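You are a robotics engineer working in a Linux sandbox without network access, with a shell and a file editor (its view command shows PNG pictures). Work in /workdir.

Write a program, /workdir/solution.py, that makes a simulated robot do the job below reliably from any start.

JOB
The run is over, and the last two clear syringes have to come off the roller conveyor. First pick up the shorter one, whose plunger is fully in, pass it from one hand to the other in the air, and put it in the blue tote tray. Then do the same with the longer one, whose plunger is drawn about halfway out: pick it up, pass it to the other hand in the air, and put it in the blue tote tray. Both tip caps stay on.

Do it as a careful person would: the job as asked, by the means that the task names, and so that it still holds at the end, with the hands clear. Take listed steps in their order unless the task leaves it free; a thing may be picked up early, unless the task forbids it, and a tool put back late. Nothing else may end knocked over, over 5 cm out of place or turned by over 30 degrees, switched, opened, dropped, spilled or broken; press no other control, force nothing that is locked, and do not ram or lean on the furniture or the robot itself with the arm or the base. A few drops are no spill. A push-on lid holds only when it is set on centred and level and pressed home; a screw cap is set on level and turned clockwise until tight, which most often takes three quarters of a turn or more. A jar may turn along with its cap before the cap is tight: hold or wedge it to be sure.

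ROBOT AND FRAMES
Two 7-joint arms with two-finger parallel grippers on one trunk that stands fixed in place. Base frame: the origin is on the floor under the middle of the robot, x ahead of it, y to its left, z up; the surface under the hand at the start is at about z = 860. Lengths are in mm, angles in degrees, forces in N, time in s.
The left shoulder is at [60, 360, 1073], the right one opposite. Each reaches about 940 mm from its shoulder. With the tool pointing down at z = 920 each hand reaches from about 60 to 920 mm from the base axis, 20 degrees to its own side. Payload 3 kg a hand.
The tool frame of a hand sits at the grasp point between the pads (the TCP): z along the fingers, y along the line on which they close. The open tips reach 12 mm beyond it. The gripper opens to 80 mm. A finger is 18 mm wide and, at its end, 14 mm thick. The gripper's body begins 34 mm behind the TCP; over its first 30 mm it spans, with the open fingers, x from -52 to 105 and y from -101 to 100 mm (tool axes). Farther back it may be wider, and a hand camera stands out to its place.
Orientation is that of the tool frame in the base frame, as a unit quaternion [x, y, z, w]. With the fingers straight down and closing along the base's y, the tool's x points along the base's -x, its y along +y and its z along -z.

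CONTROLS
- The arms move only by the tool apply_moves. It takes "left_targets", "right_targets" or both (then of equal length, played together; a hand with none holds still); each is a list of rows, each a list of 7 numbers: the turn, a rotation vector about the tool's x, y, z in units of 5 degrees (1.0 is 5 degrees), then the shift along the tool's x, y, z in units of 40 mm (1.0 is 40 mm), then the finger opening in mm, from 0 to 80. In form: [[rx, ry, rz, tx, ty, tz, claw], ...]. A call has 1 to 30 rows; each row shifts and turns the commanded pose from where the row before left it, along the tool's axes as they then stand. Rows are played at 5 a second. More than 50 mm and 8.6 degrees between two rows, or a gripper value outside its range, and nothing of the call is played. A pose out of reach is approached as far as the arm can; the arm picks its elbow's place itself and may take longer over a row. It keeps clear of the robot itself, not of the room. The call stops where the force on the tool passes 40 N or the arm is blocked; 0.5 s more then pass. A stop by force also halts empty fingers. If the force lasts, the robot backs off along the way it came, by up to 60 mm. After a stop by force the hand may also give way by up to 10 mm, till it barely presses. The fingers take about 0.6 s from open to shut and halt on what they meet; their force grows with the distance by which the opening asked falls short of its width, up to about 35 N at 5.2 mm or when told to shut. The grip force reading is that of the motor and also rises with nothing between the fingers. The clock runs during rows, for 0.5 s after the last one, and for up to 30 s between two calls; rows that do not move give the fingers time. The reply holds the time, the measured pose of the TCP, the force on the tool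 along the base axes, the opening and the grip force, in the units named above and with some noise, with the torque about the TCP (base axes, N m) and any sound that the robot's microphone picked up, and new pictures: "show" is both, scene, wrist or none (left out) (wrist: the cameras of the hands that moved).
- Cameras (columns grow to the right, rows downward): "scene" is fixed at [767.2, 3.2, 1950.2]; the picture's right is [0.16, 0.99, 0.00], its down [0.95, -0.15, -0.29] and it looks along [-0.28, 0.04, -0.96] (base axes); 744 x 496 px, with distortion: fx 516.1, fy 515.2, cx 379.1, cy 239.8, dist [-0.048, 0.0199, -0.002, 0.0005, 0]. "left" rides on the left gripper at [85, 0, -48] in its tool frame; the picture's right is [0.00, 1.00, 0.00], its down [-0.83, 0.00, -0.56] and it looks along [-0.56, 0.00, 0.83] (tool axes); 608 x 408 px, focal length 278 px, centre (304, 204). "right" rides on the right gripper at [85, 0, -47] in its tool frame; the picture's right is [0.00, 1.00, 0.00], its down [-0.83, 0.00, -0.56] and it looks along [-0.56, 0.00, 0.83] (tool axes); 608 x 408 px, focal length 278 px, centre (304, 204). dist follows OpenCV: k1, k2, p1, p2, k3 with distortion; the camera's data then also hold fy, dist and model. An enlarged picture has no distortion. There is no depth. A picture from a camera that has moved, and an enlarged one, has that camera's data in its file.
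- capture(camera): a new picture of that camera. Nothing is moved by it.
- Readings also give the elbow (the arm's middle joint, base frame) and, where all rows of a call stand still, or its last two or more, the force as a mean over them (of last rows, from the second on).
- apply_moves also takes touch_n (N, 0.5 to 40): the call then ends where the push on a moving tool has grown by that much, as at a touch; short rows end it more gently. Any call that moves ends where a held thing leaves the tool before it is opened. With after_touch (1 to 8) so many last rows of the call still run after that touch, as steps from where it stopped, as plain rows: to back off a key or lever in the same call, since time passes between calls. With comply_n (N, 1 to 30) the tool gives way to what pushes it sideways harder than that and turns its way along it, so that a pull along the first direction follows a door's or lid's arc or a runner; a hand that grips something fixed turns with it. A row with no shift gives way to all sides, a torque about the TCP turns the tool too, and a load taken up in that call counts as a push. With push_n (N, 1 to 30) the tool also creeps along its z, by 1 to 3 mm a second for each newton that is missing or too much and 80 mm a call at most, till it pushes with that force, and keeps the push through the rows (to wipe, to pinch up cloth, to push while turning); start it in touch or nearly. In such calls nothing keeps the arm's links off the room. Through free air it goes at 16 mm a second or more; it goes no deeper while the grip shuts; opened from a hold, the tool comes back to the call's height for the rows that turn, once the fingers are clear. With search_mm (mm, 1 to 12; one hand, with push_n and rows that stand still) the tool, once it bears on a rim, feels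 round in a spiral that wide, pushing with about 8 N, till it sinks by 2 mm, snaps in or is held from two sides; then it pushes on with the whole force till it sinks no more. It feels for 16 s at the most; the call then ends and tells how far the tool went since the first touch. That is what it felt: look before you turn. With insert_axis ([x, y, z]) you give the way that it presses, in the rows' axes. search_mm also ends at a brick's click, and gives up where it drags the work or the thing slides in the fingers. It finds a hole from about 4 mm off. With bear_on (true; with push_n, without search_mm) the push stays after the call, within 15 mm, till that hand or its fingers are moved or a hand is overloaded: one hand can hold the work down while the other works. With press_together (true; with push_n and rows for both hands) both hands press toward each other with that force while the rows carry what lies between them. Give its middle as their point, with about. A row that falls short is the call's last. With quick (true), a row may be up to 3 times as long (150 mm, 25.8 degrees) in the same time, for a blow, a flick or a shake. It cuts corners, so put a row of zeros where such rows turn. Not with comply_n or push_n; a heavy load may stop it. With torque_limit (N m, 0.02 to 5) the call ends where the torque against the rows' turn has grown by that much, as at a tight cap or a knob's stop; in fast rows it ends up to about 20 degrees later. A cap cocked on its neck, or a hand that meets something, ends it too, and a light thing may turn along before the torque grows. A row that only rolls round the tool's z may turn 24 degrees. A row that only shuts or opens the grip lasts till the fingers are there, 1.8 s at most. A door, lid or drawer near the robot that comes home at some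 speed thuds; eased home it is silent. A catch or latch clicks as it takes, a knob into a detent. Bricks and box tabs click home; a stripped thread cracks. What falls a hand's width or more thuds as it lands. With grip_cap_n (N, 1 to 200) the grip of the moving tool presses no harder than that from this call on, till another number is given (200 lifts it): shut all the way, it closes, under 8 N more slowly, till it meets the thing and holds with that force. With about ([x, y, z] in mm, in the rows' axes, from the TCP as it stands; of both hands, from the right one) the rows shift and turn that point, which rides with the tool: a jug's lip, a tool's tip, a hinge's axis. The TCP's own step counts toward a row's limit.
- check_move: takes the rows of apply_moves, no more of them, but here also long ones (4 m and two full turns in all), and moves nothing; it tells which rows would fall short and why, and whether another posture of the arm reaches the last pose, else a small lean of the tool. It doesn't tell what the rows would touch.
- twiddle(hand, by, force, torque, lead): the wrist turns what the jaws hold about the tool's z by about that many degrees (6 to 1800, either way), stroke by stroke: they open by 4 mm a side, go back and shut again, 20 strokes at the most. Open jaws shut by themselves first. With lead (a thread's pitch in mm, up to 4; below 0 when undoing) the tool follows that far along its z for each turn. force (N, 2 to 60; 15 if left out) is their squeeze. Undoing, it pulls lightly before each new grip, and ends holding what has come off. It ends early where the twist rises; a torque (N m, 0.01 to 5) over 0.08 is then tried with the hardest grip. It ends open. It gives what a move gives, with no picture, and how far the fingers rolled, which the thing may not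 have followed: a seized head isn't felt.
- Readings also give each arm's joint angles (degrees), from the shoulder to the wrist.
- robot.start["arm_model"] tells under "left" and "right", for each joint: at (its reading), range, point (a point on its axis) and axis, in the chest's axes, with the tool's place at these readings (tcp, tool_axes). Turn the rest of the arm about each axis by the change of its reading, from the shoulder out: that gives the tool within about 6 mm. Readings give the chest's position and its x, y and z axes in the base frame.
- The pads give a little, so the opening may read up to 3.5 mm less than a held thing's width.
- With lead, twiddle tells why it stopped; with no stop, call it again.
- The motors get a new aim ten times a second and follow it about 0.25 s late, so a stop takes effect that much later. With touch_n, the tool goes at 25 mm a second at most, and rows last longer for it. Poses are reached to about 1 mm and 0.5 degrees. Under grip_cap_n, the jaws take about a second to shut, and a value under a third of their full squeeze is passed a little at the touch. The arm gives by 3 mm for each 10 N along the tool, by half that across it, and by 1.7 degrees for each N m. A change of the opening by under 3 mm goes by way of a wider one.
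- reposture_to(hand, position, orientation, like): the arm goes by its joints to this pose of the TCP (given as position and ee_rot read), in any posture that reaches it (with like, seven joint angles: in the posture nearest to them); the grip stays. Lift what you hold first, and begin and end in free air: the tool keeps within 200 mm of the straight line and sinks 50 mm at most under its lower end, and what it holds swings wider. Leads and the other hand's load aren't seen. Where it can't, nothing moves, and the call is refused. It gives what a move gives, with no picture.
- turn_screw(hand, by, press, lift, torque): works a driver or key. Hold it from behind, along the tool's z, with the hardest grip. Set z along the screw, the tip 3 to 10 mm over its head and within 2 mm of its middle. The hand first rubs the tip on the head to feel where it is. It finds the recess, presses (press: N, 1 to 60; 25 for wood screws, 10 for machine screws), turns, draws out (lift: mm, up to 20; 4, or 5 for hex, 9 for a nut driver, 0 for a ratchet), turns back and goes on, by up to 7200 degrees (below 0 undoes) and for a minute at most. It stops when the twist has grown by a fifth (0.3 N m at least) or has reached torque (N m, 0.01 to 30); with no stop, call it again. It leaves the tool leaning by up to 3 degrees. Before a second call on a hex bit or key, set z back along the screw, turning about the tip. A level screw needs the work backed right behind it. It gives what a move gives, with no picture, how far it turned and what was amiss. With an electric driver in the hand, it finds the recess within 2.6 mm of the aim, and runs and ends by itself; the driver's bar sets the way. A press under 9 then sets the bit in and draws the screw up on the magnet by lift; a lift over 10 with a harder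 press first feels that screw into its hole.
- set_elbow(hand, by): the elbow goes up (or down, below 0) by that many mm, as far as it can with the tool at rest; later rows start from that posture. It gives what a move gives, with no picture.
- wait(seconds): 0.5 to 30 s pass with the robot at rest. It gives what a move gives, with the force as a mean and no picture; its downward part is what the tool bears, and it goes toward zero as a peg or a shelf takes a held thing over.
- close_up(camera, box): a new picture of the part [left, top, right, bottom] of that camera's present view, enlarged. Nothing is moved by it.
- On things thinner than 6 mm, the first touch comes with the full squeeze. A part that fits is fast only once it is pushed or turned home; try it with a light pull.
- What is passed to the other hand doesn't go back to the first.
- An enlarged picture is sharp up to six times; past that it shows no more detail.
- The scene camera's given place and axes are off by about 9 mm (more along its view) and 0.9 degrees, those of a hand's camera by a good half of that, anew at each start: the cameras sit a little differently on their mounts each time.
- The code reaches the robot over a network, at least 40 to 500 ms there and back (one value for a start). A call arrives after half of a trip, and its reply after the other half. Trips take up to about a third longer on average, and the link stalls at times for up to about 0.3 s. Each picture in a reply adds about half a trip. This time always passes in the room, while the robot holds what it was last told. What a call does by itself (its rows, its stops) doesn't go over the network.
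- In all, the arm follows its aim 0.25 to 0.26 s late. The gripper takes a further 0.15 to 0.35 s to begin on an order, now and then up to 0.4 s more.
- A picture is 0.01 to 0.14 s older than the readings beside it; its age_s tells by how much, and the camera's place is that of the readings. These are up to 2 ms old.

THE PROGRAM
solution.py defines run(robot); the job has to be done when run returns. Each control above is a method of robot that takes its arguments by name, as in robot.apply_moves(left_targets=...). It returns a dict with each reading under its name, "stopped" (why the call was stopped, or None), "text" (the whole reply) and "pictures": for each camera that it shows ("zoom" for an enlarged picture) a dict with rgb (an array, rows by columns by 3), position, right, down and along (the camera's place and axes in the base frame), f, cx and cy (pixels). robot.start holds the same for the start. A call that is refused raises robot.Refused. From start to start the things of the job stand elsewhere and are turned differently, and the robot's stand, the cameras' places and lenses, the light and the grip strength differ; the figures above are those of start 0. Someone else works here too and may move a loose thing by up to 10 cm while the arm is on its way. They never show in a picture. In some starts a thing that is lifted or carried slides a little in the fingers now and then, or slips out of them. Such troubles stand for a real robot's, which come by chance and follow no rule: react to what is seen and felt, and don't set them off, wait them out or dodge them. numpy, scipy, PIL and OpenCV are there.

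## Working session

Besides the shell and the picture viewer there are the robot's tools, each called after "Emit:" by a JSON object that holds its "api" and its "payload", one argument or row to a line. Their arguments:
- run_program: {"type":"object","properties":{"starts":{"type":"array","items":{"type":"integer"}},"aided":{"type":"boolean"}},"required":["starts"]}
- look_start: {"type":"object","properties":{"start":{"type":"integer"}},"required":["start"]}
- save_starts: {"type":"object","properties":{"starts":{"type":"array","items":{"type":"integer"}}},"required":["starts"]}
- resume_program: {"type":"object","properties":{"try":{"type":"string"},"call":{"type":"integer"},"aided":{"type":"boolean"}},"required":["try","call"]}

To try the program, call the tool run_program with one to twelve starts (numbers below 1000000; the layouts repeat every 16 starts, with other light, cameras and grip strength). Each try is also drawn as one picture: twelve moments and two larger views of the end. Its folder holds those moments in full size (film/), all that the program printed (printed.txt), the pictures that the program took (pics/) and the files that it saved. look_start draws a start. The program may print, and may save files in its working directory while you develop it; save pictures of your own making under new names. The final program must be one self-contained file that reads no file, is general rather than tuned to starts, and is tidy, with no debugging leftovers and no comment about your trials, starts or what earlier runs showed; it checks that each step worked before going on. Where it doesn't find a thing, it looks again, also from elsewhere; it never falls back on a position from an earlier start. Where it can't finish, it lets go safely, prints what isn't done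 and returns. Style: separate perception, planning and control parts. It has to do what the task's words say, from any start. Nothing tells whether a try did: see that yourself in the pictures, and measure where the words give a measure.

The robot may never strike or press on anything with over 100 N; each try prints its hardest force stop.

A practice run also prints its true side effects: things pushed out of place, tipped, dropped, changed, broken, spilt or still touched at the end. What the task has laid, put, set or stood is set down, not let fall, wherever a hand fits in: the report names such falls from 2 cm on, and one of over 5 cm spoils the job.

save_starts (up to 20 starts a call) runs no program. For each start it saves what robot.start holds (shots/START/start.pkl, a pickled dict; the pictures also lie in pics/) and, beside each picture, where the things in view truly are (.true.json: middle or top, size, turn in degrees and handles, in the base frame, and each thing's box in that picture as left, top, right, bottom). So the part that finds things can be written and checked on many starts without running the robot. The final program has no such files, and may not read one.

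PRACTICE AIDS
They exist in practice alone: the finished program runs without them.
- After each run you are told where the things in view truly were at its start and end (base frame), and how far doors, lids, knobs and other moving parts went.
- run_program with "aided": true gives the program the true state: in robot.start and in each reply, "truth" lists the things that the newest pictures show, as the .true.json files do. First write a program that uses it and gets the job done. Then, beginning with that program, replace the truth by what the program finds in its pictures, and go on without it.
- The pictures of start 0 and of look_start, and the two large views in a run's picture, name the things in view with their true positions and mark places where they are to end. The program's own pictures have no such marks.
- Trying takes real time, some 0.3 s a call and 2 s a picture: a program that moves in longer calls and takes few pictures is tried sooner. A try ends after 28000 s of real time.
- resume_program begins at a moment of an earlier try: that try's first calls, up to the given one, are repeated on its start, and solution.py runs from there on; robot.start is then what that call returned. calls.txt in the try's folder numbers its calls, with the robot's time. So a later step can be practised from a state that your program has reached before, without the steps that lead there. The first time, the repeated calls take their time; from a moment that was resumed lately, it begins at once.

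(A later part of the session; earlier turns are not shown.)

Emit:
{"api": "look_start", "payload": {
  "start": 1
}}

```text
clock: 0.0
left_position: [416.7, 414.4, 1128.9]
left_ee_rot: [0.0, 1.0, 0.0, 0.0]
left_contact_force: [0.2, 0.3, 0.4]
left_moment: [0.02, -0.02, 0.02]
left_finger_gap: 80.0
left_grasp_force: 0.1
left_joint angles: [-5.9, -35.9, -2.3, 144.0, -1.4, 71.8, -7.3]
left_elbow: [-57.2, 352.0, 1377.2]
right_position: [613.5, -41.2, 1213.4]
right_ee_rot: [0.0, 1.0, 0.0, 0.0]
right_contact_force: [0.8, 0.1, -0.3]
right_moment: [0.0, 0.02, 0.0]
right_finger_gap: 80.0
right_grasp_force: 0.0
right_joint angles: [25.8, 15.4, 5.0, 77.3, -1.3, 87.3, 30.7]
right_elbow: [203.1, -282.1, 1354.6]
chest position: [0.0, -0.1, 1072.9]
chest axes: [[1.0, 0.0, 0.0], [0.0, 1.0, 0.0], [0.0, 0.0, 1.0]]
pictures: runs/002_start1/pics/000_scene.png, runs/002_start1/pics/000_right.png, runs/002_start1/pics/000_left.png
```

View /workdir/runs/002_start1/pics/000_scene.png

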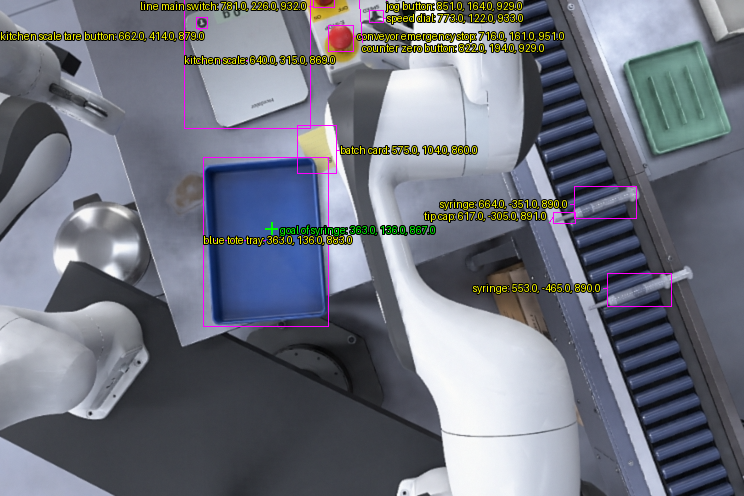

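```bash
mkdir -p /workdir/dev; cd /workdir; cat > dev/lib0.py <<'EOF'
import numpy as np, pickle, time
from scipy.spatial.transform import Rotation as Rot
np.set_printoptions(precision=2, suppress=True, linewidth=160)
class B:
    def __init__(s, robot):
        s.r=robot; s.last=robot.start; s.claw={'left':80,'right':80}
    def pose(s,h):
        return np.array(s.last[h+'_position'],float), Rot.from_quat(s.last[h+'_ee_rot']).as_matrix()
    def rows(s,h,p1,R1,claw,n=None,step=40,turn=7):
        p0,R0=s.pose(h)
        rv=Rot.from_matrix(R0.T@R1).as_rotvec()
        if n is None: n=max(1,int(np.ceil(max(np.linalg.norm(p1-p0)/step,np.degrees(np.linalg.norm(rv))/turn))))
        out=[];R=R0
        for i in range(n):
            t=R.T@(p1-p0)/n
            out.append([*(np.degrees(rv)/n/5),*(t/40),claw])
            R=R@Rot.from_rotvec(rv/n).as_matrix()
        return [[float(v) for v in r] for r in out]
    def move(s,h,p1,R1,claw=None,step=40,turn=7,**kw):
        if claw is not None: s.claw[h]=claw
        rows=s.rows(h,np.array(p1,float),R1,s.claw[h],step=step,turn=turn)
        for i in range(0,len(rows),30):
            s.last=s.r.apply_moves(**{h+'_targets':rows[i:i+30]},**kw)
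            if s.last['stopped']: break
        p,R=s.pose(h)
        print(h,'err',p-p1,np.degrees(Rot.from_matrix(R1.T@R).as_rotvec()),s.last['stopped'],s.last[h+'_joint angles'],'gap',s.last[h+'_finger_gap'],s.last[h+'_grasp_force'],s.last[h+'_contact_force'],'t',s.last['clock'])
        return s.last
def frame(x,z):
    x=np.array(x,float);z=np.array(z,float);z/=np.linalg.norm(z);x-=z*(x@z);x/=np.linalg.norm(x)
    return np.c_[x,np.cross(z,x),z]
EOF
cat dev/lib0.py > solution.py; cat >> solution.py <<'EOF'
def run(robot):
    b=B(robot)
    tr=robot.start['truth']; print(tr)
    sy=[t for t in tr if t['name']=='syringe'] if isinstance(tr,list) else [t for t in tr['things'] if t['name']=='syringe']
    ax=np.array([-.7071,.7071,0])
    R=frame(ax,[0,0,-1])
    for t in sy:
        c=np.array(t['centre'])
        r=b.move('right',c+[0,0,150],R,show='both'); print(r['text']); print(r.keys())
        z=robot.close_up(camera='right',box=[204,60,404,260]); print(z['text']); print({k:v for k,v in z['pictures']['zoom'].items() if k!='rgb'},z['pictures']['zoom']['rgb'].shape)
        b.move('right',c+[0,0,60],R,show='wrist')
        # look along the conveyor
        R2=frame([-.7071,-.7071,0],[0,0,-1])
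        b.move('right',c+[0,0,60],R2,show='wrist')
        b.move('right',c+[0,0,150],R,show='none')
    b.move('right',[450,-250,1250],R,show='scene')
    z=robot.close_up(camera='scene',box=[130,300,290,440]); print(z['text']); print({k:v for k,v in z['pictures']['zoom'].items() if k!='rgb'},z['pictures']['zoom']['rgb'].shape)
    z=robot.close_up(camera='scene',box=[0,0,744,496]); print(z['text']); print({k:v for k,v in z['pictures']['zoom'].items() if k!='rgb'},z['pictures']['zoom']['rgb'].shape)
EOF
```

```text
(no output)
```

Emit:
{"api": "run_program", "payload": {
  "starts": [0],
  "aided": true
}}

```text
start 0: the program ran to its end; ended at 23 s after 13 calls; force stops 0; side effects: none; picture: runs/003_start0/film.png
truly, at the start (base frame, mm): syringe middle [735.0, -281.0, 890.0], turned 45.0 degrees; blue tote tray middle [479.0, 257.0, 883.0], turned 58.0 degrees; syringe middle [623.0, -394.0, 890.0], turned -135.0 degrees; batch card middle [658.0, 162.0, 860.0], turned 139.0 degrees; tip cap middle [688.0, -234.0, 891.0], turned 45.0 degrees; conveyor emergency stop middle [786.0, 232.0, 951.0], slid to 0.0 (shut 0.0, open 8.0); speed dial middle [844.0, 193.0, 933.0], turned to 50.0 degrees (shut 0.0, open 100.0); syringe plunger middle [750.0, -296.0, 890.0], slid to -0.0 (shut 0.0, open 66.0); tip cap middle [577.0, -347.0, 890.0], turned -135.0 degrees
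truly, at the end (base frame, mm): syringe middle [735.0, -281.0, 890.0], turned 45.0 degrees; blue tote tray middle [479.0, 257.0, 883.0], turned 58.0 degrees; syringe middle [623.0, -394.0, 890.0], turned -135.0 degrees; tip cap middle [577.0, -347.0, 890.0], turned -135.0 degrees; roller chain middle [606.0, -399.0, 879.0], slid to -0.0 (shut -4.0, open 36.0); tip cap middle [688.0, -234.0, 891.0], turned 45.0 degrees
truly, parts that move: conveyor emergency stop slides from 0 (shut) to 8 (open) mm: 0 at the start, 0 to 0 on the way, 0 at the end; speed dial turns from 0 (shut) to 100 (open) degrees: 50 at the start, 50 to 50 on the way, 50 at the end; syringe plunger slides from 0 (shut) to 66 (open) mm: -0 at the start, -0 to 35 on the way, -0 at the end; roller chain slides from -4 (shut) to 36 (open) mm: -0 at the start, -0 to -0 on the way, -0 at the end
.0, 0.0, 0.0]
left_contact_force: [-0.6, 0.9, 0.4]
left_moment: [0.04, 0.02, -0.02]
left_finger_gap: 80.1
left_grasp_force: 0.1
left_joint angles: [-9.5, -41.2, -3.3, 139.4, -2.2, 81.8, -11.7]
left_elbow: [-85.3, 342.8, 1364.9]
right_position: [623.4, -393.6, 1040.5]
right_ee_rot: [0.384, 0.923, -0.001, 0.0]
right_contact_force: [-0.7, -0.1, -0.7]
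right_moment: [-0.07, 0.04, -0.01]
right_finger_gap: 80.2
right_grasp_force: 0.0
right_joint angles: [6.6, 4.6, -10.2, 117.6, 0.8, 57.9, 41.2]
right_elbow: [168.2, -361.3, 1383.8]
right joints allow a turn about the tool's z of: [70.0, -250.0]
chest position: [0.1, 0.3, 1073.0]
chest axes: [[1.0, -0.0001, -0.0002], [0.0001, 1.0, -0.0002], [0.0002, 0.0002, 1.0]]
dict_keys(['stopped', 'text', 'clock', 'left_position', 'left_ee_rot', 'left_contact_force', 'left_moment', 'left_finger_gap', 'left_grasp_force', 'left_joint angles', 'left_elbow', 'right_position', 'right_ee_rot', 'right_contact_force', 'right_moment', 'right_finger_gap', 'right_grasp_force', 'right_joint angles', 'right_elbow', "right joints allow a turn about the tool's z of", 'chest position', 'chest axes', 'truth', 'pictures'])
2.04 times; it has an f, cx and cy of its own
{'position': array([ 564.5, -333.5, 1088.1]), 'right': array([ 0.71,  0.7 , -0.  ]), 'down': array([ 0.58, -0.58,  0.56]), 'along': array([ 0.39, -0.4 , -0.83]), 'f': 567.8, 'cx': 304.0, 'cy': 293.8, 'age_s': 0.023} (408, 608, 3)
right err [ 0.2 -1.2  0.1] [ 0.21 -0.09  0.18] None [6.1, 11.7, -9.8, 122.7, 2.5, 45.9, 40.0] gap 80.2 0.0 [0.0, 0.3, 0.9] t 13.6
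right err [ 0.2 -0.1 -0.2] [ 0.04 -0.11 -0.54] None [-2.6, 11.5, -0.9, 122.9, 0.3, 45.5, -49.1] gap 80.2 0.0 [0.7, -0.3, -0.2] t 16.9
right err [0.5 0.5 0.5] [ 0.11 -0.04  0.18] None [2.9, 4.5, -6.3, 117.6, 0.5, 57.9, 41.5] gap 80.2 0.0 [1.2, -0.4, -0.4] t 20.2
right err [-1.4 -0.2 -1.5] [ 0.06 -0.15  0.03] None [11.6, -27.5, 3.2, 120.2, 1.2, 87.2, 59.5] gap 80.2 0.1 [0.5, 0.3, -0.2] t 22.4
3.47 times; it has an f, cx and cy of its own
{'position': array([ 767.2,    3.2, 1950.2]), 'right': array([0.16, 0.99, 0.  ]), 'down': array([ 0.95, -0.15, -0.29]), 'along': array([-0.28,  0.04, -0.96]), 'f': 1791.3, 'cx': 967.3, 'cy': -210.2, 'age_s': 0.124} (500, 744, 3)
0.97 times; it has an f, cx and cy of its own
{'position': array([ 767.2,    3.2, 1950.2]), 'right': array([0.16, 0.99, 0.  ]), 'down': array([ 0.95, -0.15, -0.29]), 'along': array([-0.28,  0.04, -0.96]), 'f': 501.6, 'cx': 379.6, 'cy': 241.7, 'age_s': 0.113} (500, 744, 3)
```

```bash
cd /workdir; ls runs/003_start0 runs/003_start0/pics; cat runs/003_start0/calls.txt | cut -c1-200; grep -E "^right err" runs/003_start0/printed.txt; head -c 1500 runs/003_start0/printed.txt
```

```text
runs/003_start0:
calls.txt
film
film.png
pics
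printed.txt
solution.py

runs/003_start0/pics:
000_left.json
000_left.png
000_right.json
000_right.png
000_scene.json
000_scene.png
001_right.json
001_right.png
001_scene.json
001_scene.png
002_zoom.json
002_zoom.png
003_right.json
003_right.png
004_right.json
004_right.png
007_right.json
007_right.png
007_scene.json
007_scene.png
008_zoom.json
008_zoom.png
009_right.json
009_right.png
010_right.json
010_right.png
013_scene.json
013_scene.png
014_zoom.json
014_zoom.png
015_zoom.json
015_zoom.png
1 2.5 s apply_moves
2 2.7 s close_up
3 4.0 s apply_moves
4 7.3 s apply_moves
5 10.6 s apply_moves
6 12.1 s apply_moves
7 12.3 s close_up
8 13.6 s apply_moves
9 16.9 s apply_moves
10 20.2 s apply_moves
11 22.4 s apply_moves
12 22.7 s close_up
13 22.9 s close_up
right err [-0.1 -0.5  0.5] [-0.08  0.41 -0.08] None [13.2, 25.0, -8.2, 88.7, 4.1, 66.8, 49.1] gap 80.2 0.1 [-0.1, 0.6, 0.8] t 2.5
right err [ 0.5  0.3 -0.4] [ 0.08 -0.41  0.28] None [13.4, 30.0, -7.8, 94.8, 4.3, 55.3, 49.5] gap 80.2 0.1 [0.0, 0.2, 1.1] t 4.0
right err [ 0.5 -0.2 -0.5] [ 0.15 -0.06 -0.39] None [0.6, 30.0, 7.1, 94.7, -4.3, 55.5, -36.1] gap 80.2 0.1 [-0.3, 0.1, -0.1] t 7.3
right err [0.1 0.3 0.7] [-0.23  0.34  0.13] None [11.6, 24.8, -6.1, 88.9, 3.1, 66.5, 49.9] gap 80.2 0.1 [-0.3, 0.8, -1.0] t 10.6
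right err [0.4 0.4 0.5] [ 0.11 -0.04  0.18] None [6.6, 4.6, -10.2, 117.6, 0.8, 57.9, 41.2] gap 80.2 0.0 [-0.7, -0.1, -0.7] t 12.1
right err [ 0.2 -1.2  0.1] [ 0.21 -0.09  0.18] None [6.1, 11.7, -9.8, 122.7, 2.5, 45.9, 40.0] gap 80.2 0.0 [0.0, 0.3, 0.9] t 13.6
right err [ 0.2 -0.1 -0.2] [ 0.04 -0.11 -0.54] None [-2.6, 11.5, -0.9, 122.9, 0.3, 45.5, -49.1] gap 80.2 0.0 [0.7, -0.3, -0.2] t 16.9
right err [0.5 0.5 0.5] [ 0.11 -0.04  0.18] None [2.9, 4.5, -6.3, 117.6, 0.5, 57.9, 41.5] gap 80.2 0.0 [1.2, -0.4, -0.4] t 20.2
right err [-1.4 -0.2 -1.5] [ 0.06 -0.15  0.03] None [11.6, -27.5, 3.2, 120.2, 1.2, 87.2, 59.5] gap 80.2 0.1 [0.5, 0.3, -0.2] t 22.4
[{'name': 'syringe', 'centre': [735.0, -281.0, 890.0], 'size': [27.0, 27.0, 118.0], 'yaw': 45.0, 'tilt': 90, 'foot_top_z': [872.0, 909.0]}, {'name': 'blue tote tray', 'centre': [479.0, 257.0, 883.0], 'size': [190.0, 270.0, 45.0], 'yaw': 58.0, 'tilt': 0, 'foot_top_z': [860.0, 905.0]}, {'name': 'syringe', 'centre': [623.0, -394.0, 890.0], 'size': [27.0, 27.0, 118.0], 'yaw': -135.0, 'tilt': 90, 'foot_top_z': [877.0, 904.0]}, {'name': 'batch card', 'centre': [658.0, 162.0, 860.0], 'size': [127.0, 76.0, 0.0], 'yaw': 139.0, 'tilt': 0, 'foot_top_z': [860.0, 860.0]}, {'name': 'tip cap', 'centre': [688.0, -234.0, 891.0], 'size': [9.0, 8.0, 37.0], 'yaw': 45.0, 'tilt': 90, 'foot_top_z': [885.0, 897.0]}, {'name': 'conveyor emergency stop', 'centre': [786.0, 232.0, 951.0], 'handles': [[786.0, 232.0, 958.0]], 'moves': 'slides', 'axis': [0.0, 0.0, -1.0], 'now': 0.0, 'shut_open': [0.0, 8.0]}, {'name': 'speed dial', 'centre': [844.0, 193.0, 933.0], 'handles': [[844.0, 193.0, 940.0]], 'moves': 'turns', 'axis': [0.0, 0.0, -1.0], 'pivot': [844.0, 193.0, 922.0], 'now': 50.0, 'shut_open': [0.0, 100.0]}, {'name': 'syringe plunger', 'centre': [750.0, -296.0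, 890.0], 'handles': [[781.0, -327.0, 890.0]], 'moves': 'slides', 'axis': [0.71, -0.71, 0.0], 'now': -0.0, 'shut_open': [0.0, 66.0]}, {'name': 'tip cap', 'centre': [577.0, -347.0, 890.0], 'size': [9.0, 8.0, 37.0], 'yaw': -135.0, 'tilt': 90, 'foot_top_z': [886.0, 894.0]}]
right err [-0.1 -0.5  0.5] [-0.08  0.41 -0.08] None [13.2, 25.0, -8.2, 88.7, 
```

View /workdir/runs/003_start0/film.png

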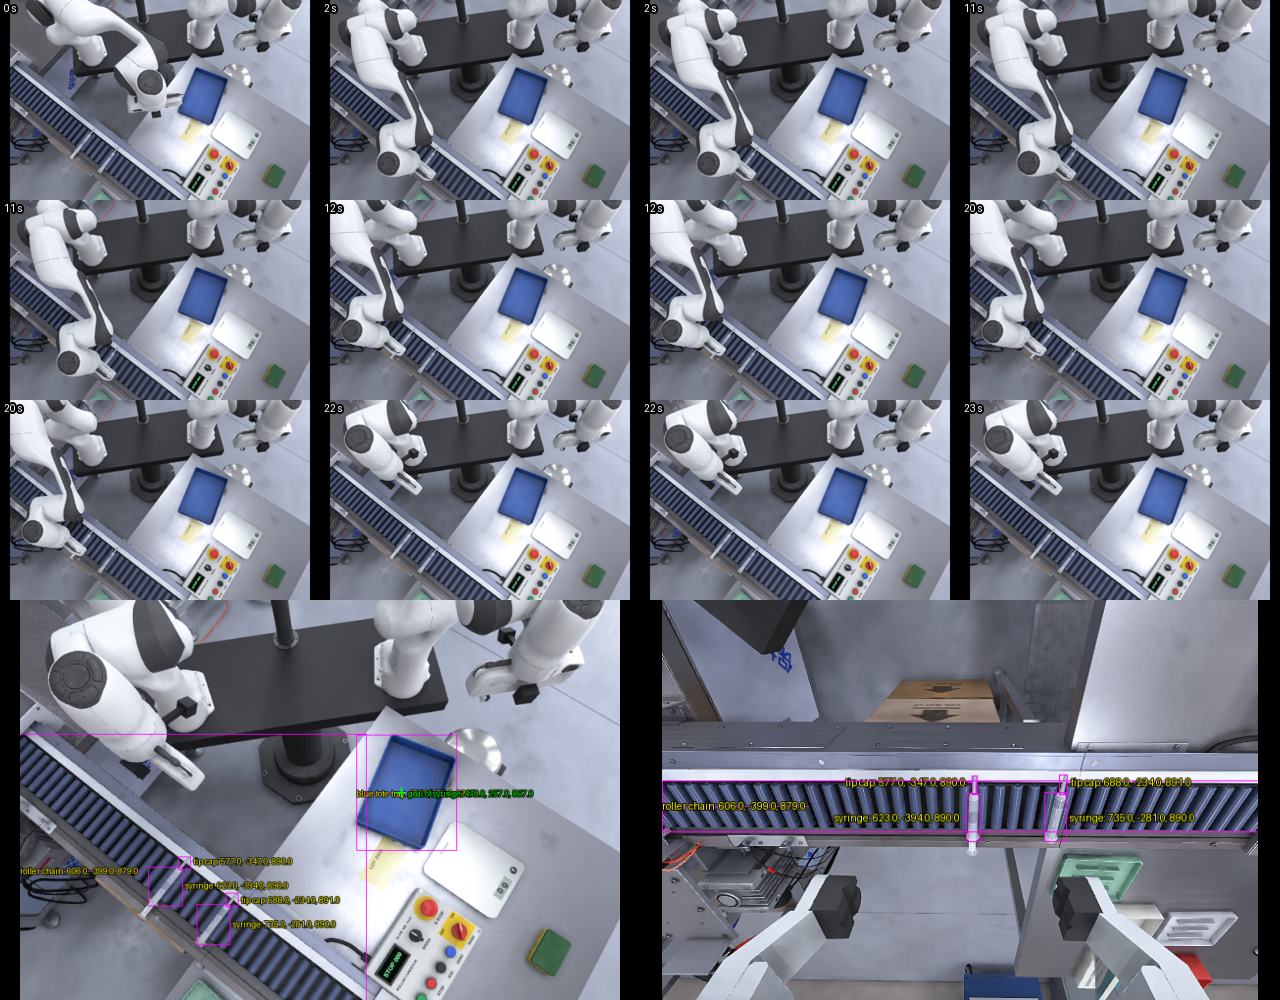

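```bash
cd /workdir; cat > dev/mont.py <<'EOF'
import sys
from PIL import Image, ImageDraw
out=sys.argv[1]; cols=int(sys.argv[2]); fs=sys.argv[3:]
ims=[Image.open(f).convert('RGB') for f in fs]
w=max(i.width for i in ims);h=max(i.height for i in ims)
M=Image.new('RGB',(w*cols,h*((len(ims)+cols-1)//cols)))
for k,(i,f) in enumerate(zip(ims,fs)):
    ImageDraw.Draw(i).text((3,3),'/'.join(f.split('/')[-3::2]),fill=(255,255,0))
    M.paste(i,((k%cols)*w,(k//cols)*h))
if M.width>1900: M=M.resize((1900,int(M.height*1900/M.width)),Image.LANCZOS)
M.save(out)
EOF
P=runs/003_start0/pics; python3 dev/mont.py pics/a.png 2 $P/001_right.png $P/002_zoom.png $P/003_right.png $P/004_right.png $P/009_right.png $P/010_right.png; python3 dev/mont.py pics/b.png 2 $P/008_zoom.png $P/014_zoom.png
```

```text
(no output)
```

View /workdir/pics/a.png

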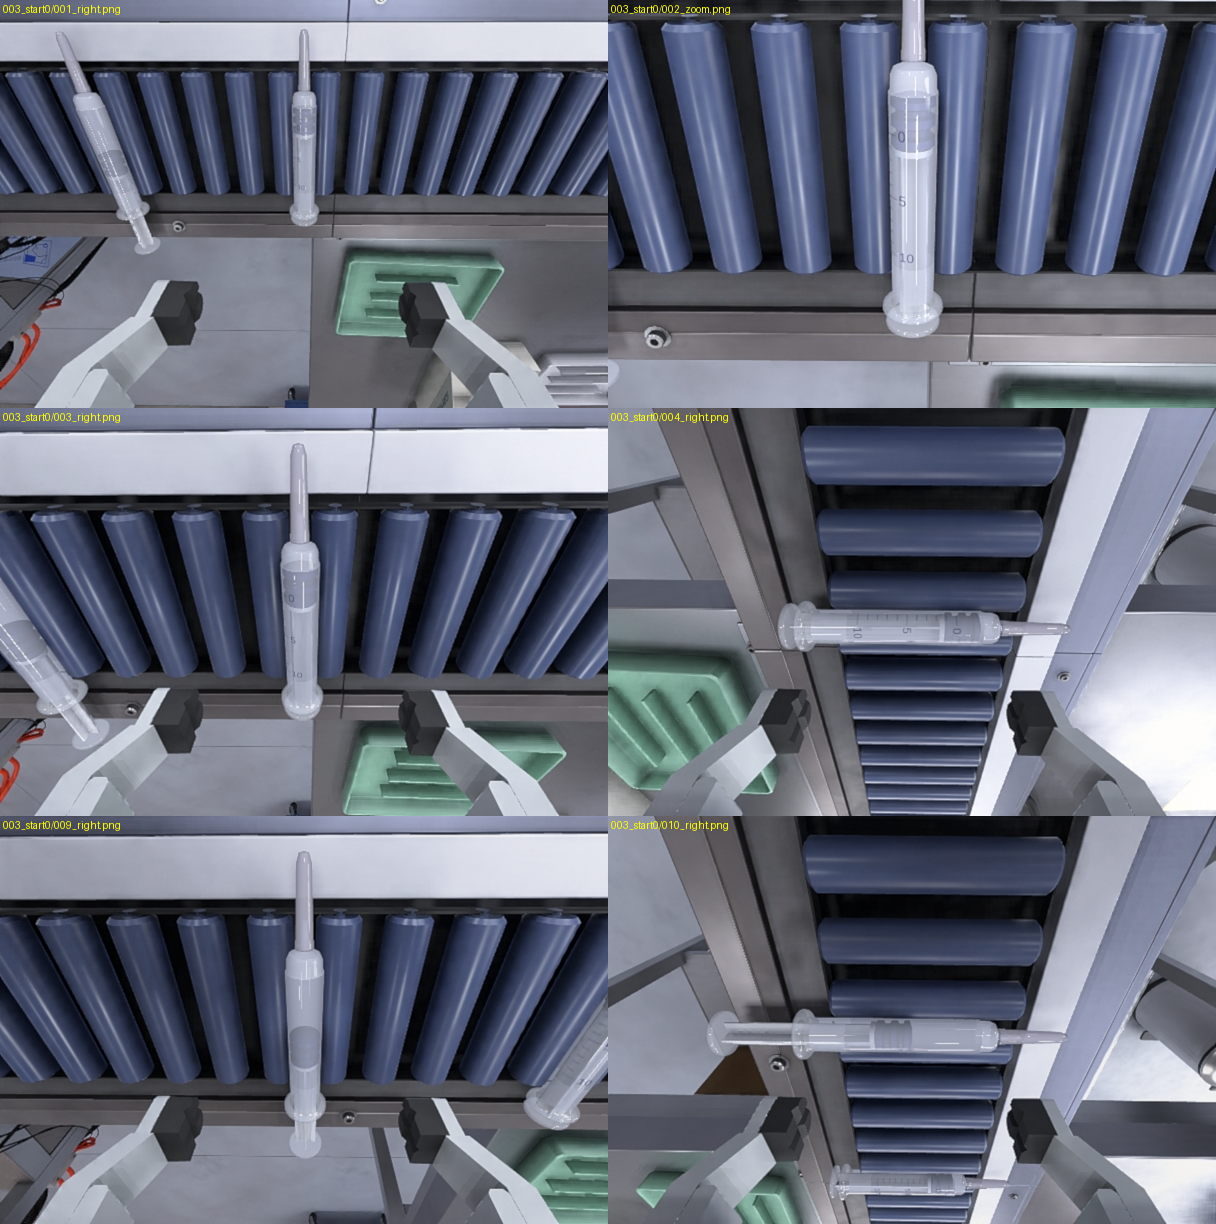

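View /workdir/pics/b.png

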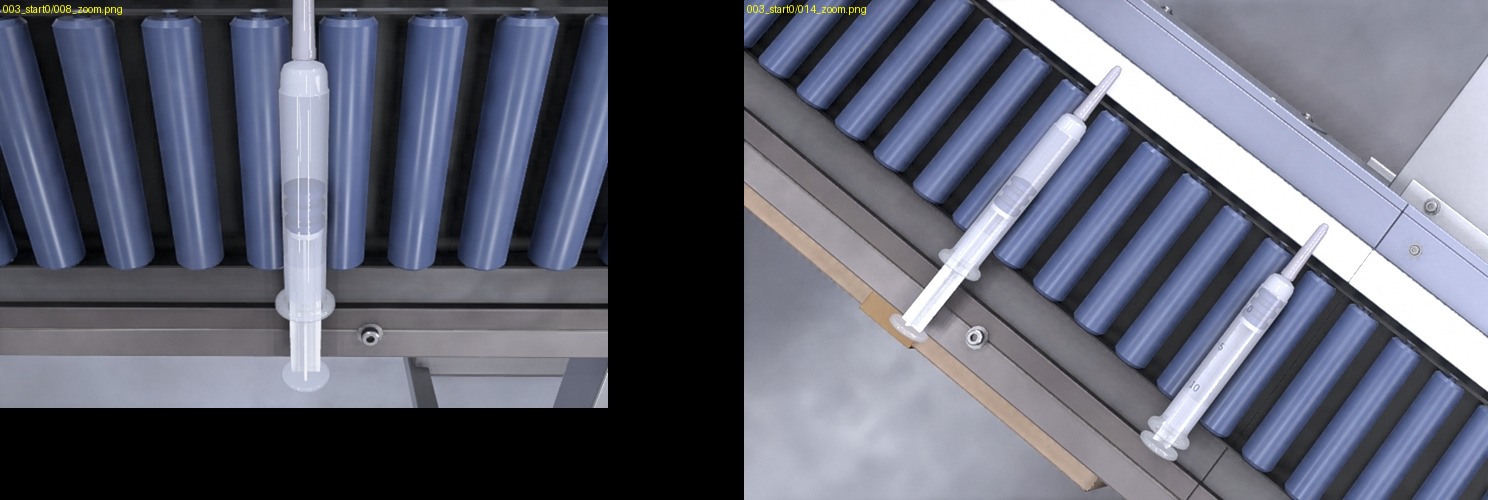

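```bash
cd /workdir; cat > dev/pic.py <<'EOF'
import json, numpy as np, cv2
from PIL import Image
def load(path):
    d=json.load(open(path.replace('.png','.json')))
    for k in ('position','right','down','along'): d[k]=np.array(d[k],float)
    d['rgb']=np.array(Image.open(path).convert('RGB')); return d
def proj(c,P):
    q=np.asarray(P,float)-c['position']; z=q@c['along']; x=q@c['right']/z; y=q@c['down']/z
    if 'dist' in c:
        k1,k2,p1,p2,k3=c['dist']; r2=x*x+y*y; g=1+k1*r2+k2*r2**2+k3*r2**3
        x,y=x*g+2*p1*x*y+p2*(r2+2*x*x), y*g+p1*(r2+2*y*y)+2*p2*x*y
    return np.stack([c['f']*x+c['cx'],c.get('fy',c['f'])*y+c['cy']],-1)
def ortho(c,o,u,v,ur,vr,res):
    U,V=np.meshgrid(np.arange(*ur,res),np.arange(*vr,res))
    P=np.array(o)+U[...,None]*np.array(u)+V[...,None]*np.array(v)
    m=proj(c,P).astype(np.float32)
    return cv2.remap(c['rgb'],m[...,0],m[...,1],cv2.INTER_CUBIC)
def grid(im,ur,vr,res,step=10):
    im=im.copy()
    for a in range(int(np.ceil(ur[0]/step))*step,int(ur[1]),step):
        x=int(round((a-ur[0])/res)); im[::4,x]=(255,255,0) if a else (255,0,0); cv2.putText(im,str(a),(x+1,10),0,.33,(255,0,0))
    for a in range(int(np.ceil(vr[0]/step))*step,int(vr[1]),step):
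        y=int(round((a-vr[0])/res)); im[y,::4]=(255,255,0) if a else (255,0,0); cv2.putText(im,str(a),(0,y-1),0,.33,(255,0,0))
    return im
EOF
cat > dev/t1.py <<'EOF'
import sys; sys.path.insert(0,'dev')
from pic import *
P='runs/003_start0/pics/'
u=[.7071,-.7071,0];v=[-.7071,-.7071,0]
out=[]
for f,o in (('002_zoom',[735,-281,890]),('004_right',[735,-281,890]),('008_zoom',[623,-394,890]),('010_right',[623,-394,890])):
    c=load(P+f+'.png'); out.append(grid(ortho(c,o,u,v,(-100,120),(-25,25),.16),(-100,120),(-25,25),.16))
Image.fromarray(np.vstack(out)).save('pics/a.png')
EOF
python3 dev/t1.py
```

```text
(no output)
```

View /workdir/pics/a.png

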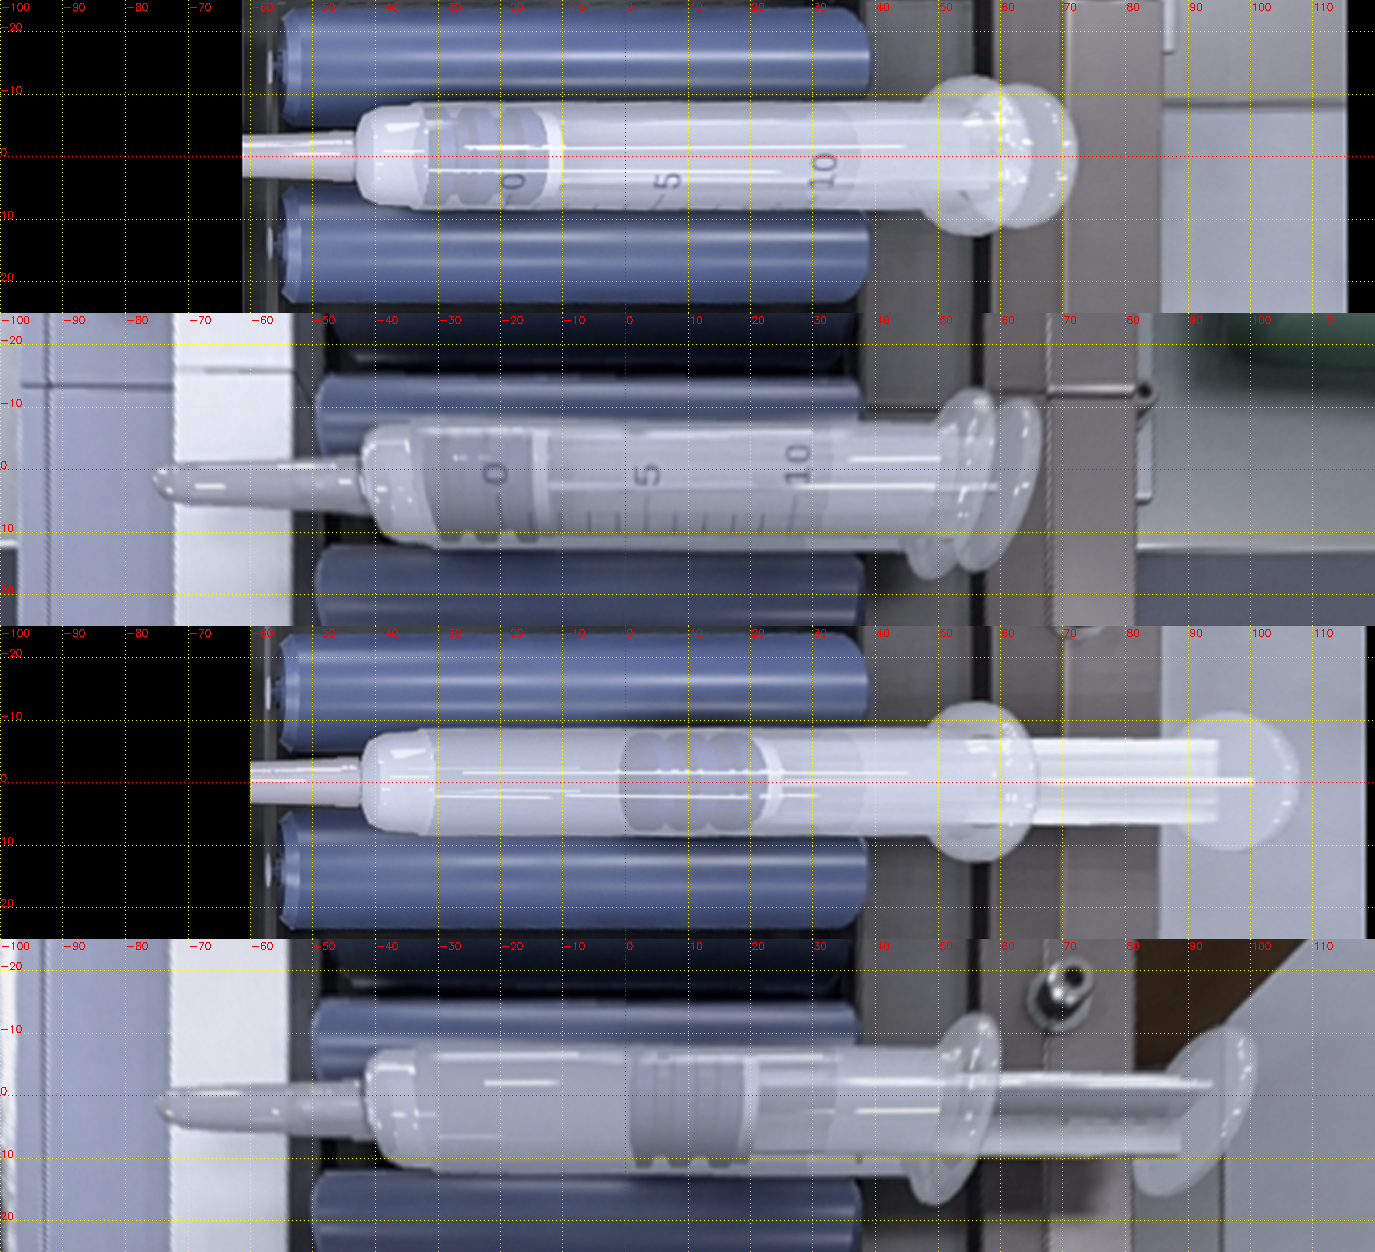

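```bash
cd /workdir; cat dev/lib0.py > solution.py; cat >> solution.py <<'EOF'
def tr(r):
    for t in r['truth']:
        if t['name'] in ('syringe','tip cap','syringe plunger'): print('   ',t)
def run(robot):
    b=B(robot)
    c=np.array([735,-281,890.])
    ax=np.array([-.7071,.7071,0]); side=np.array([.7071,.7071,0])
    R=frame(ax,[0,0,-1])
    b.move('right',c+[0,0,100],R)
    # feel the roller tops away from the syringe
    for off,claw in ((63.5,30),(63.5+15.9,0),(63.5,0)):
        q=c+side*off
        b.move('right',q+[0,0,30],R,claw=claw)
        r=b.move('right',q+[0,0,-10],R,step=4,touch_n=3,show='wrist'); print(r['right_position'],r['right_contact_force'])
        r=robot.wait(seconds=0.5); b.last=r; print(r['right_position'],r['right_contact_force'])
        b.move('right',q+[0,0,40],R)
    g=c+ax*0
    b.move('right',g+[0,0,40],R,claw=30,show='wrist')
    r=b.move('right',g+[0,0,-10],R,step=4,touch_n=3,show='wrist'); print(r['right_position'],r['right_contact_force'])
    p,_=b.pose('right')
    r=b.move('right',p+[0,0,0.5],R)
    b.claw['right']=0
    r=b.last=robot.apply_moves(right_targets=[[0,0,0,0,0,0,0]]*3,show='wrist'); print(r['text']); tr(r)
    r=b.move('right',p+[0,0,20],R,step=5,show='wrist'); tr(r)
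    r=b.move('right',p+[0,0,120],R,show='wrist'); tr(r)
    z=robot.close_up(camera='right',box=[154,150,454,400])
    r=robot.wait(seconds=3); r=robot.capture(camera='right'); print(r.keys()); tr(r)
EOF
```

```text
(no output)
```

Emit:
{"api": "run_program", "payload": {
  "starts": [0],
  "aided": true
}}

```text
start 0: the program ran to its end; ended at 33 s after 22 calls; force stops 0; side effects: syringe is still touched; picture: runs/004_start0/film.png
truly, at the start (base frame, mm): syringe middle [735.0, -281.0, 890.0], turned 45.0 degrees; blue tote tray middle [479.0, 257.0, 883.0], turned 58.0 degrees; syringe middle [623.0, -394.0, 890.0], turned -135.0 degrees; batch card middle [658.0, 162.0, 860.0], turned 139.0 degrees; tip cap middle [688.0, -234.0, 891.0], turned 45.0 degrees; conveyor emergency stop middle [786.0, 232.0, 951.0], slid to 0.0 (shut 0.0, open 8.0); speed dial middle [844.0, 193.0, 933.0], turned to 50.0 degrees (shut 0.0, open 100.0); syringe plunger middle [750.0, -296.0, 890.0], slid to -0.0 (shut 0.0, open 66.0); tip cap middle [577.0, -347.0, 890.0], turned -135.0 degrees
truly, at the end (base frame, mm): syringe middle [734.0, -280.0, 1010.0], turned 44.0 degrees; blue tote tray middle [479.0, 257.0, 883.0], turned 58.0 degrees; syringe middle [623.0, -394.0, 890.0], turned -135.0 degrees; syringe plunger middle [749.0, -295.0, 1010.0], slid to 0.0 (shut 0.0, open 66.0); tip cap middle [688.0, -233.0, 1011.0], turned 44.0 degrees; syringe plunger middle [663.0, -433.0, 890.0], slid to 35.0 (shut 0.0, open 66.0); tip cap middle [577.0, -347.0, 890.0], turned -135.0 degrees; roller chain middle [606.0, -399.0, 879.0], slid to -0.0 (shut -4.0, open 36.0); syringe tray middle [976.0, -332.0, 870.0], turned 132.0 degrees
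truly, parts that move: conveyor emergency stop slides from 0 (shut) to 8 (open) mm: 0 at the start, 0 to 0 on the way, 0 at the end; speed dial turns from 0 (shut) to 100 (open) degrees: 50 at the start, 50 to 50 on the way, 50 at the end; syringe plunger slides from 0 (shut) to 66 (open) mm: -0 at the start, -0 to 35 on the way, 35 at the end; roller chain slides from -4 (shut) to 36 (open) mm: -0 at the start, -0 to -0 on the way, -0 at the end; conveyor start button slides from 0 (shut) to 4 (open) mm: -0 at the start, -0 to -0 on the way, -0 at the end
'size': [9.0, 8.0, 37.0], 'yaw': 44.0, 'tilt': 90, 'foot_top_z': [904.0, 916.0]}
    {'name': 'syringe plunger', 'centre': [663.0, -433.0, 890.0], 'handles': [[694.0, -465.0, 890.0]], 'moves': 'slides', 'axis': [0.71, -0.71, 0.0], 'now': 35.0, 'shut_open': [0.0, 66.0]}
    {'name': 'tip cap', 'centre': [577.0, -347.0, 890.0], 'size': [9.0, 8.0, 37.0], 'yaw': -135.0, 'tilt': 90, 'foot_top_z': [886.0, 895.0]}
right err [0.  1.2 0.2] [0.15 0.06 0.13] None [13.4, 25.7, -8.0, 90.3, 3.8, 64.4, 49.7] gap 16.9 34.5 [0.0, 0.1, -0.7] t 28.7
    {'name': 'syringe', 'centre': [734.0, -280.0, 1010.0], 'size': [27.0, 27.0, 118.0], 'yaw': 44.0, 'tilt': 90, 'foot_top_z': [992.0, 1029.0]}
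    {'name': 'syringe', 'centre': [623.0, -394.0, 890.0], 'size': [27.0, 27.0, 118.0], 'yaw': -135.0, 'tilt': 90, 'foot_top_z': [875.0, 906.0]}
    {'name': 'syringe plunger', 'centre': [749.0, -295.0, 1010.0], 'handles': [[780.0, -326.0, 1010.0]], 'moves': 'slides', 'axis': [0.7, -0.71, -0.01], 'now': 0.0, 'shut_open': [0.0, 66.0]}
    {'name': 'tip cap', 'centre': [688.0, -233.0, 1011.0], 'size': [9.0, 8.0, 37.0], 'yaw': 44.0, 'tilt': 90, 'foot_top_z': [1005.0, 1017.0]}
    {'name': 'syringe plunger', 'centre': [663.0, -433.0, 890.0], 'handles': [[694.0, -465.0, 890.0]], 'moves': 'slides', 'axis': [0.71, -0.71, 0.0], 'now': 35.0, 'shut_open': [0.0, 66.0]}
    {'name': 'tip cap', 'centre': [577.0, -347.0, 890.0], 'size': [9.0, 8.0, 37.0], 'yaw': -135.0, 'tilt': 90, 'foot_top_z': [886.0, 895.0]}
dict_keys(['stopped', 'text', 'taken', 'truth', 'pictures'])
    {'name': 'syringe', 'centre': [734.0, -280.0, 1010.0], 'size': [27.0, 27.0, 118.0], 'yaw': 44.0, 'tilt': 90, 'foot_top_z': [992.0, 1029.0]}
    {'name': 'syringe', 'centre': [623.0, -394.0, 890.0], 'size': [27.0, 27.0, 118.0], 'yaw': -135.0, 'tilt': 90, 'foot_top_z': [875.0, 906.0]}
    {'name': 'syringe plunger', 'centre': [749.0, -295.0, 1010.0], 'handles': [[780.0, -326.0, 1010.0]], 'moves': 'slides', 'axis': [0.7, -0.71, -0.01], 'now': 0.0, 'shut_open': [0.0, 66.0]}
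    {'name': 'tip cap', 'centre': [688.0, -233.0, 1011.0], 'size': [9.0, 8.0, 37.0], 'yaw': 44.0, 'tilt': 90, 'foot_top_z': [1005.0, 1017.0]}
    {'name': 'syringe plunger', 'centre': [663.0, -433.0, 890.0], 'handles': [[694.0, -465.0, 890.0]], 'moves': 'slides', 'axis': [0.71, -0.71, 0.0], 'now': 35.0, 'shut_open': [0.0, 66.0]}
    {'name': 'tip cap', 'centre': [577.0, -347.0, 890.0], 'size': [9.0, 8.0, 37.0], 'yaw': -135.0, 'tilt': 90, 'foot_top_z': [886.0, 895.0]}
```

```bash
cd /workdir; P=runs/004_start0; grep -v "tip cap\|plunger" $P/printed.txt | cut -c1-260; ls $P/pics; python3 dev/mont.py pics/a.png 3 $(ls $P/pics/*.png | grep -v 000_)
```

```text
right err [-0.1  0.7  0.6] [-0.17  0.19  0.18] None [13.4, 27.4, -8.0, 92.5, 4.6, 60.4, 49.1] gap 80.2 0.1 [0.2, 1.0, 0.9] t 2.6
right err [ 0.6 -0.8 -0.4] [ 0.27 -0.24 -0.08] None [14.8, 41.9, -6.7, 79.2, 4.8, 59.3, 52.2] gap 30.4 0.0 [0.2, -0.6, 0.3] t 3.9
right err [-0.3 -0.7 21.9] [ 0.17 -0.19 -0.23] stopped in row 6 (right hand): the force on the tool changed by as much as was asked; the commanded pose now lies on the row's line, as far along as the tool got [14.7, 43.0, -6.6, 80.2, 5.0, 57.2, 52.0] gap 30.3 
[779.6, -236.8, 901.9] [-0.5, -0.6, 0.4]
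[779.7, -236.9, 901.9] [0.3, 0.8, -0.1]
right err [ 0.1 -0.2 -0.2] [-0.21  0.09 -0.23] None [14.6, 41.0, -6.5, 79.4, 5.1, 59.8, 51.9] gap 30.4 0.0 [-0.4, 0.6, -0.4] t 7.8
right err [ 0.16  0.56 -1.4 ] [0.04 0.11 0.18] None [15.0, 44.7, -6.3, 74.5, 5.2, 61.2, 53.1] gap 0.0 24.8 [-0.6, -0.2, -0.6] t 9.2
right err [-0.44  0.66 21.9 ] [0.04 0.11 0.18] stopped in row 7 (right hand): the force on the tool changed by as much as was asked; the commanded pose now lies on the row's line, as far along as the tool got [15.0, 45.8, -6.2, 75.2, 5.3, 59.4, 53.1] gap 0.0 2
[790.7, -224.2, 901.9] [-0.1, 0.1, 0.1]
[790.8, -224.3, 901.9] [-0.2, -0.2, 0.6]
right err [ 0.06  0.26 -0.3 ] [0.04 0.11 0.18] None [15.0, 43.9, -6.4, 74.3, 5.1, 62.3, 53.2] gap 0.0 25.2 [-0.6, -0.8, -0.2] t 13.2
right err [0.6 0.5 0.7] [-0.24 -0.27 -0.33] None [14.7, 41.6, -6.5, 79.7, 4.9, 58.6, 51.9] gap 0.0 25.2 [0.0, -0.6, 0.3] t 14.9
right err [-0.5 -0.6 21.7] [-0.09 -0.21 -0.44] stopped in row 7 (right hand): the force on the tool changed by as much as was asked; the commanded pose now lies on the row's line, as far along as the tool got [14.6, 42.8, -6.4, 80.6, 5.1, 56.6, 51.7] gap 0.0 2
[779.4, -236.7, 901.7] [0.1, -0.8, 0.8]
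[779.5, -236.6, 901.7] [0.0, -0.2, -0.1]
right err [ 0.7  0.1 -0.3] [0.19 0.17 0.18] None [14.6, 41.2, -6.6, 78.8, 5.0, 60.4, 52.4] gap 0.0 24.9 [-0.2, -0.8, 0.5] t 18.9
right err [ 0.6 -0.1 -0.7] [0.04 0.11 0.13] None [13.0, 31.6, -7.5, 95.3, 5.0, 53.4, 48.8] gap 30.2 0.1 [0.5, -0.1, 0.5] t 19.9
right err [-0.2 -0.2 21.9] [0.04 0.11 0.18] stopped in row 9 (right hand): the force on the tool changed by as much as was asked; the commanded pose now lies on the row's line, as far along as the tool got [12.9, 33.9, -7.3, 95.9, 5.3, 50.7, 48.7] gap 30.2 0.1
[734.8, -281.2, 901.9] [-0.2, 0.3, 0.4]
right err [ 0.   0.1 -0.5] [-0.24 -0.27 -0.33] None [13.0, 33.6, -7.3, 96.4, 5.1, 50.0, 48.3] gap 30.2 0.0 [-1.1, -0.8, 0.3] t 24.2
clock: 25.9
left_position: [384.0, 441.1, 1184.6]
left_ee_rot: [0.0, 1.0, 0.0, 0.0]
left_contact_force: [1.6, 1.1, -0.5]
left_mean force: [0.25, -0.21, 0.0]
left_moment: [-0.01, -0.03, 0.02]
left_finger_gap: 80.1
left_grasp_force: 0.1
left_joint angles: [-9.5, -41.2, -3.3, 139.4, -2.2, 81.8, -11.7]
left_elbow: [-85.3, 342.8, 1364.9]
right_position: [734.8, -281.0, 902.0]
right_ee_rot: [0.38, 0.925, 0.001, 0.003]
right_contact_force: [-0.4, -0.2, 1.1]
right_mean force: [0.3, 0.11, 0.44]
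right_moment: [0.0, -0.03, -0.02]
right_finger_gap: 16.9
right_grasp_force: 34.9
right_joint angles: [13.0, 33.6, -7.3, 96.4, 5.1, 49.9, 48.3]
right_elbow: [297.3, -314.6, 1291.7]
right joints allow a turn about the tool's z of: [90.0, -290.0]
chest position: [-0.1, 0.1, 1073.0]
chest axes: [[1.0, 0.0, 0.0], [0.0, 1.0, 0.0], [0.0, 0.0, 1.0]]
    {'name': 'syringe', 'centre': [735.0, -281.0, 890.0], 'size': [27.0, 27.0, 118.0], 'yaw': 45.0, 'tilt': 90, 'foot_top_z': [872.0, 908.0]}
    {'name': 'syringe', 'centre': [623.0, -394.0, 890.0], 'size': [27.0, 27.0, 118.0], 'yaw': -135.0, 'tilt': 90, 'foot_top_z': [875.0, 906.0]}
right err [-0.1 -0.8 -0.4] [0.04 0.11 0.18] None [13.0, 32.2, -7.5, 95.6, 5.0, 52.8, 48.8] gap 16.9 35.2 [-0.9, -0.6, -0.4] t 27.4
    {'name': 'syringe', 'centre': [734.0, -281.0, 910.0], 'size': [27.0, 27.0, 118.0], 'yaw': 44.0, 'tilt': 90, 'foot_top_z': [891.0, 928.0]}
    {'name': 'syringe', 'centre': [623.0, -394.0, 890.0], 'size': [27.0, 27.0, 118.0], 'yaw': -135.0, 'tilt': 90, 'foot_top_z': [875.0, 906.0]}
right err [0.  1.2 0.2] [0.15 0.06 0.13] None [13.4, 25.7, -8.0, 90.3, 3.8, 64.4, 49.7] gap 16.9 34.5 [0.0, 0.1, -0.7] t 28.7
    {'name': 'syringe', 'centre': [734.0, -280.0, 1010.0], 'size': [27.0, 27.0, 118.0], 'yaw': 44.0, 'tilt': 90, 'foot_top_z': [992.0, 1029.0]}
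    {'name': 'syringe', 'centre': [623.0, -394.0, 890.0], 'size': [27.0, 27.0, 118.0], 'yaw': -135.0, 'tilt': 90, 'foot_top_z': [875.0, 906.0]}
dict_keys(['stopped', 'text', 'taken', 'truth', 'pictures'])
    {'name': 'syringe', 'centre': [734.0, -280.0, 1010.0], 'size': [27.0, 27.0, 118.0], 'yaw': 44.0, 'tilt': 90, 'foot_top_z': [992.0, 1029.0]}
    {'name': 'syringe', 'centre': [623.0, -394.0, 890.0], 'size': [27.0, 27.0, 118.0], 'yaw': -135.0, 'tilt': 90, 'foot_top_z': [875.0, 906.0]}
000_left.json
000_left.png
000_right.json
000_right.png
000_scene.json
000_scene.png
003_right.json
003_right.png
008_right.json
008_right.png
013_right.json
013_right.png
017_right.json
017_right.png
018_right.json
018_right.png
021_right.json
021_right.png
022_right.json
022_right.png
023_right.json
023_right.png
025_zoom.json
025_zoom.png
027_right.json
027_right.png
```

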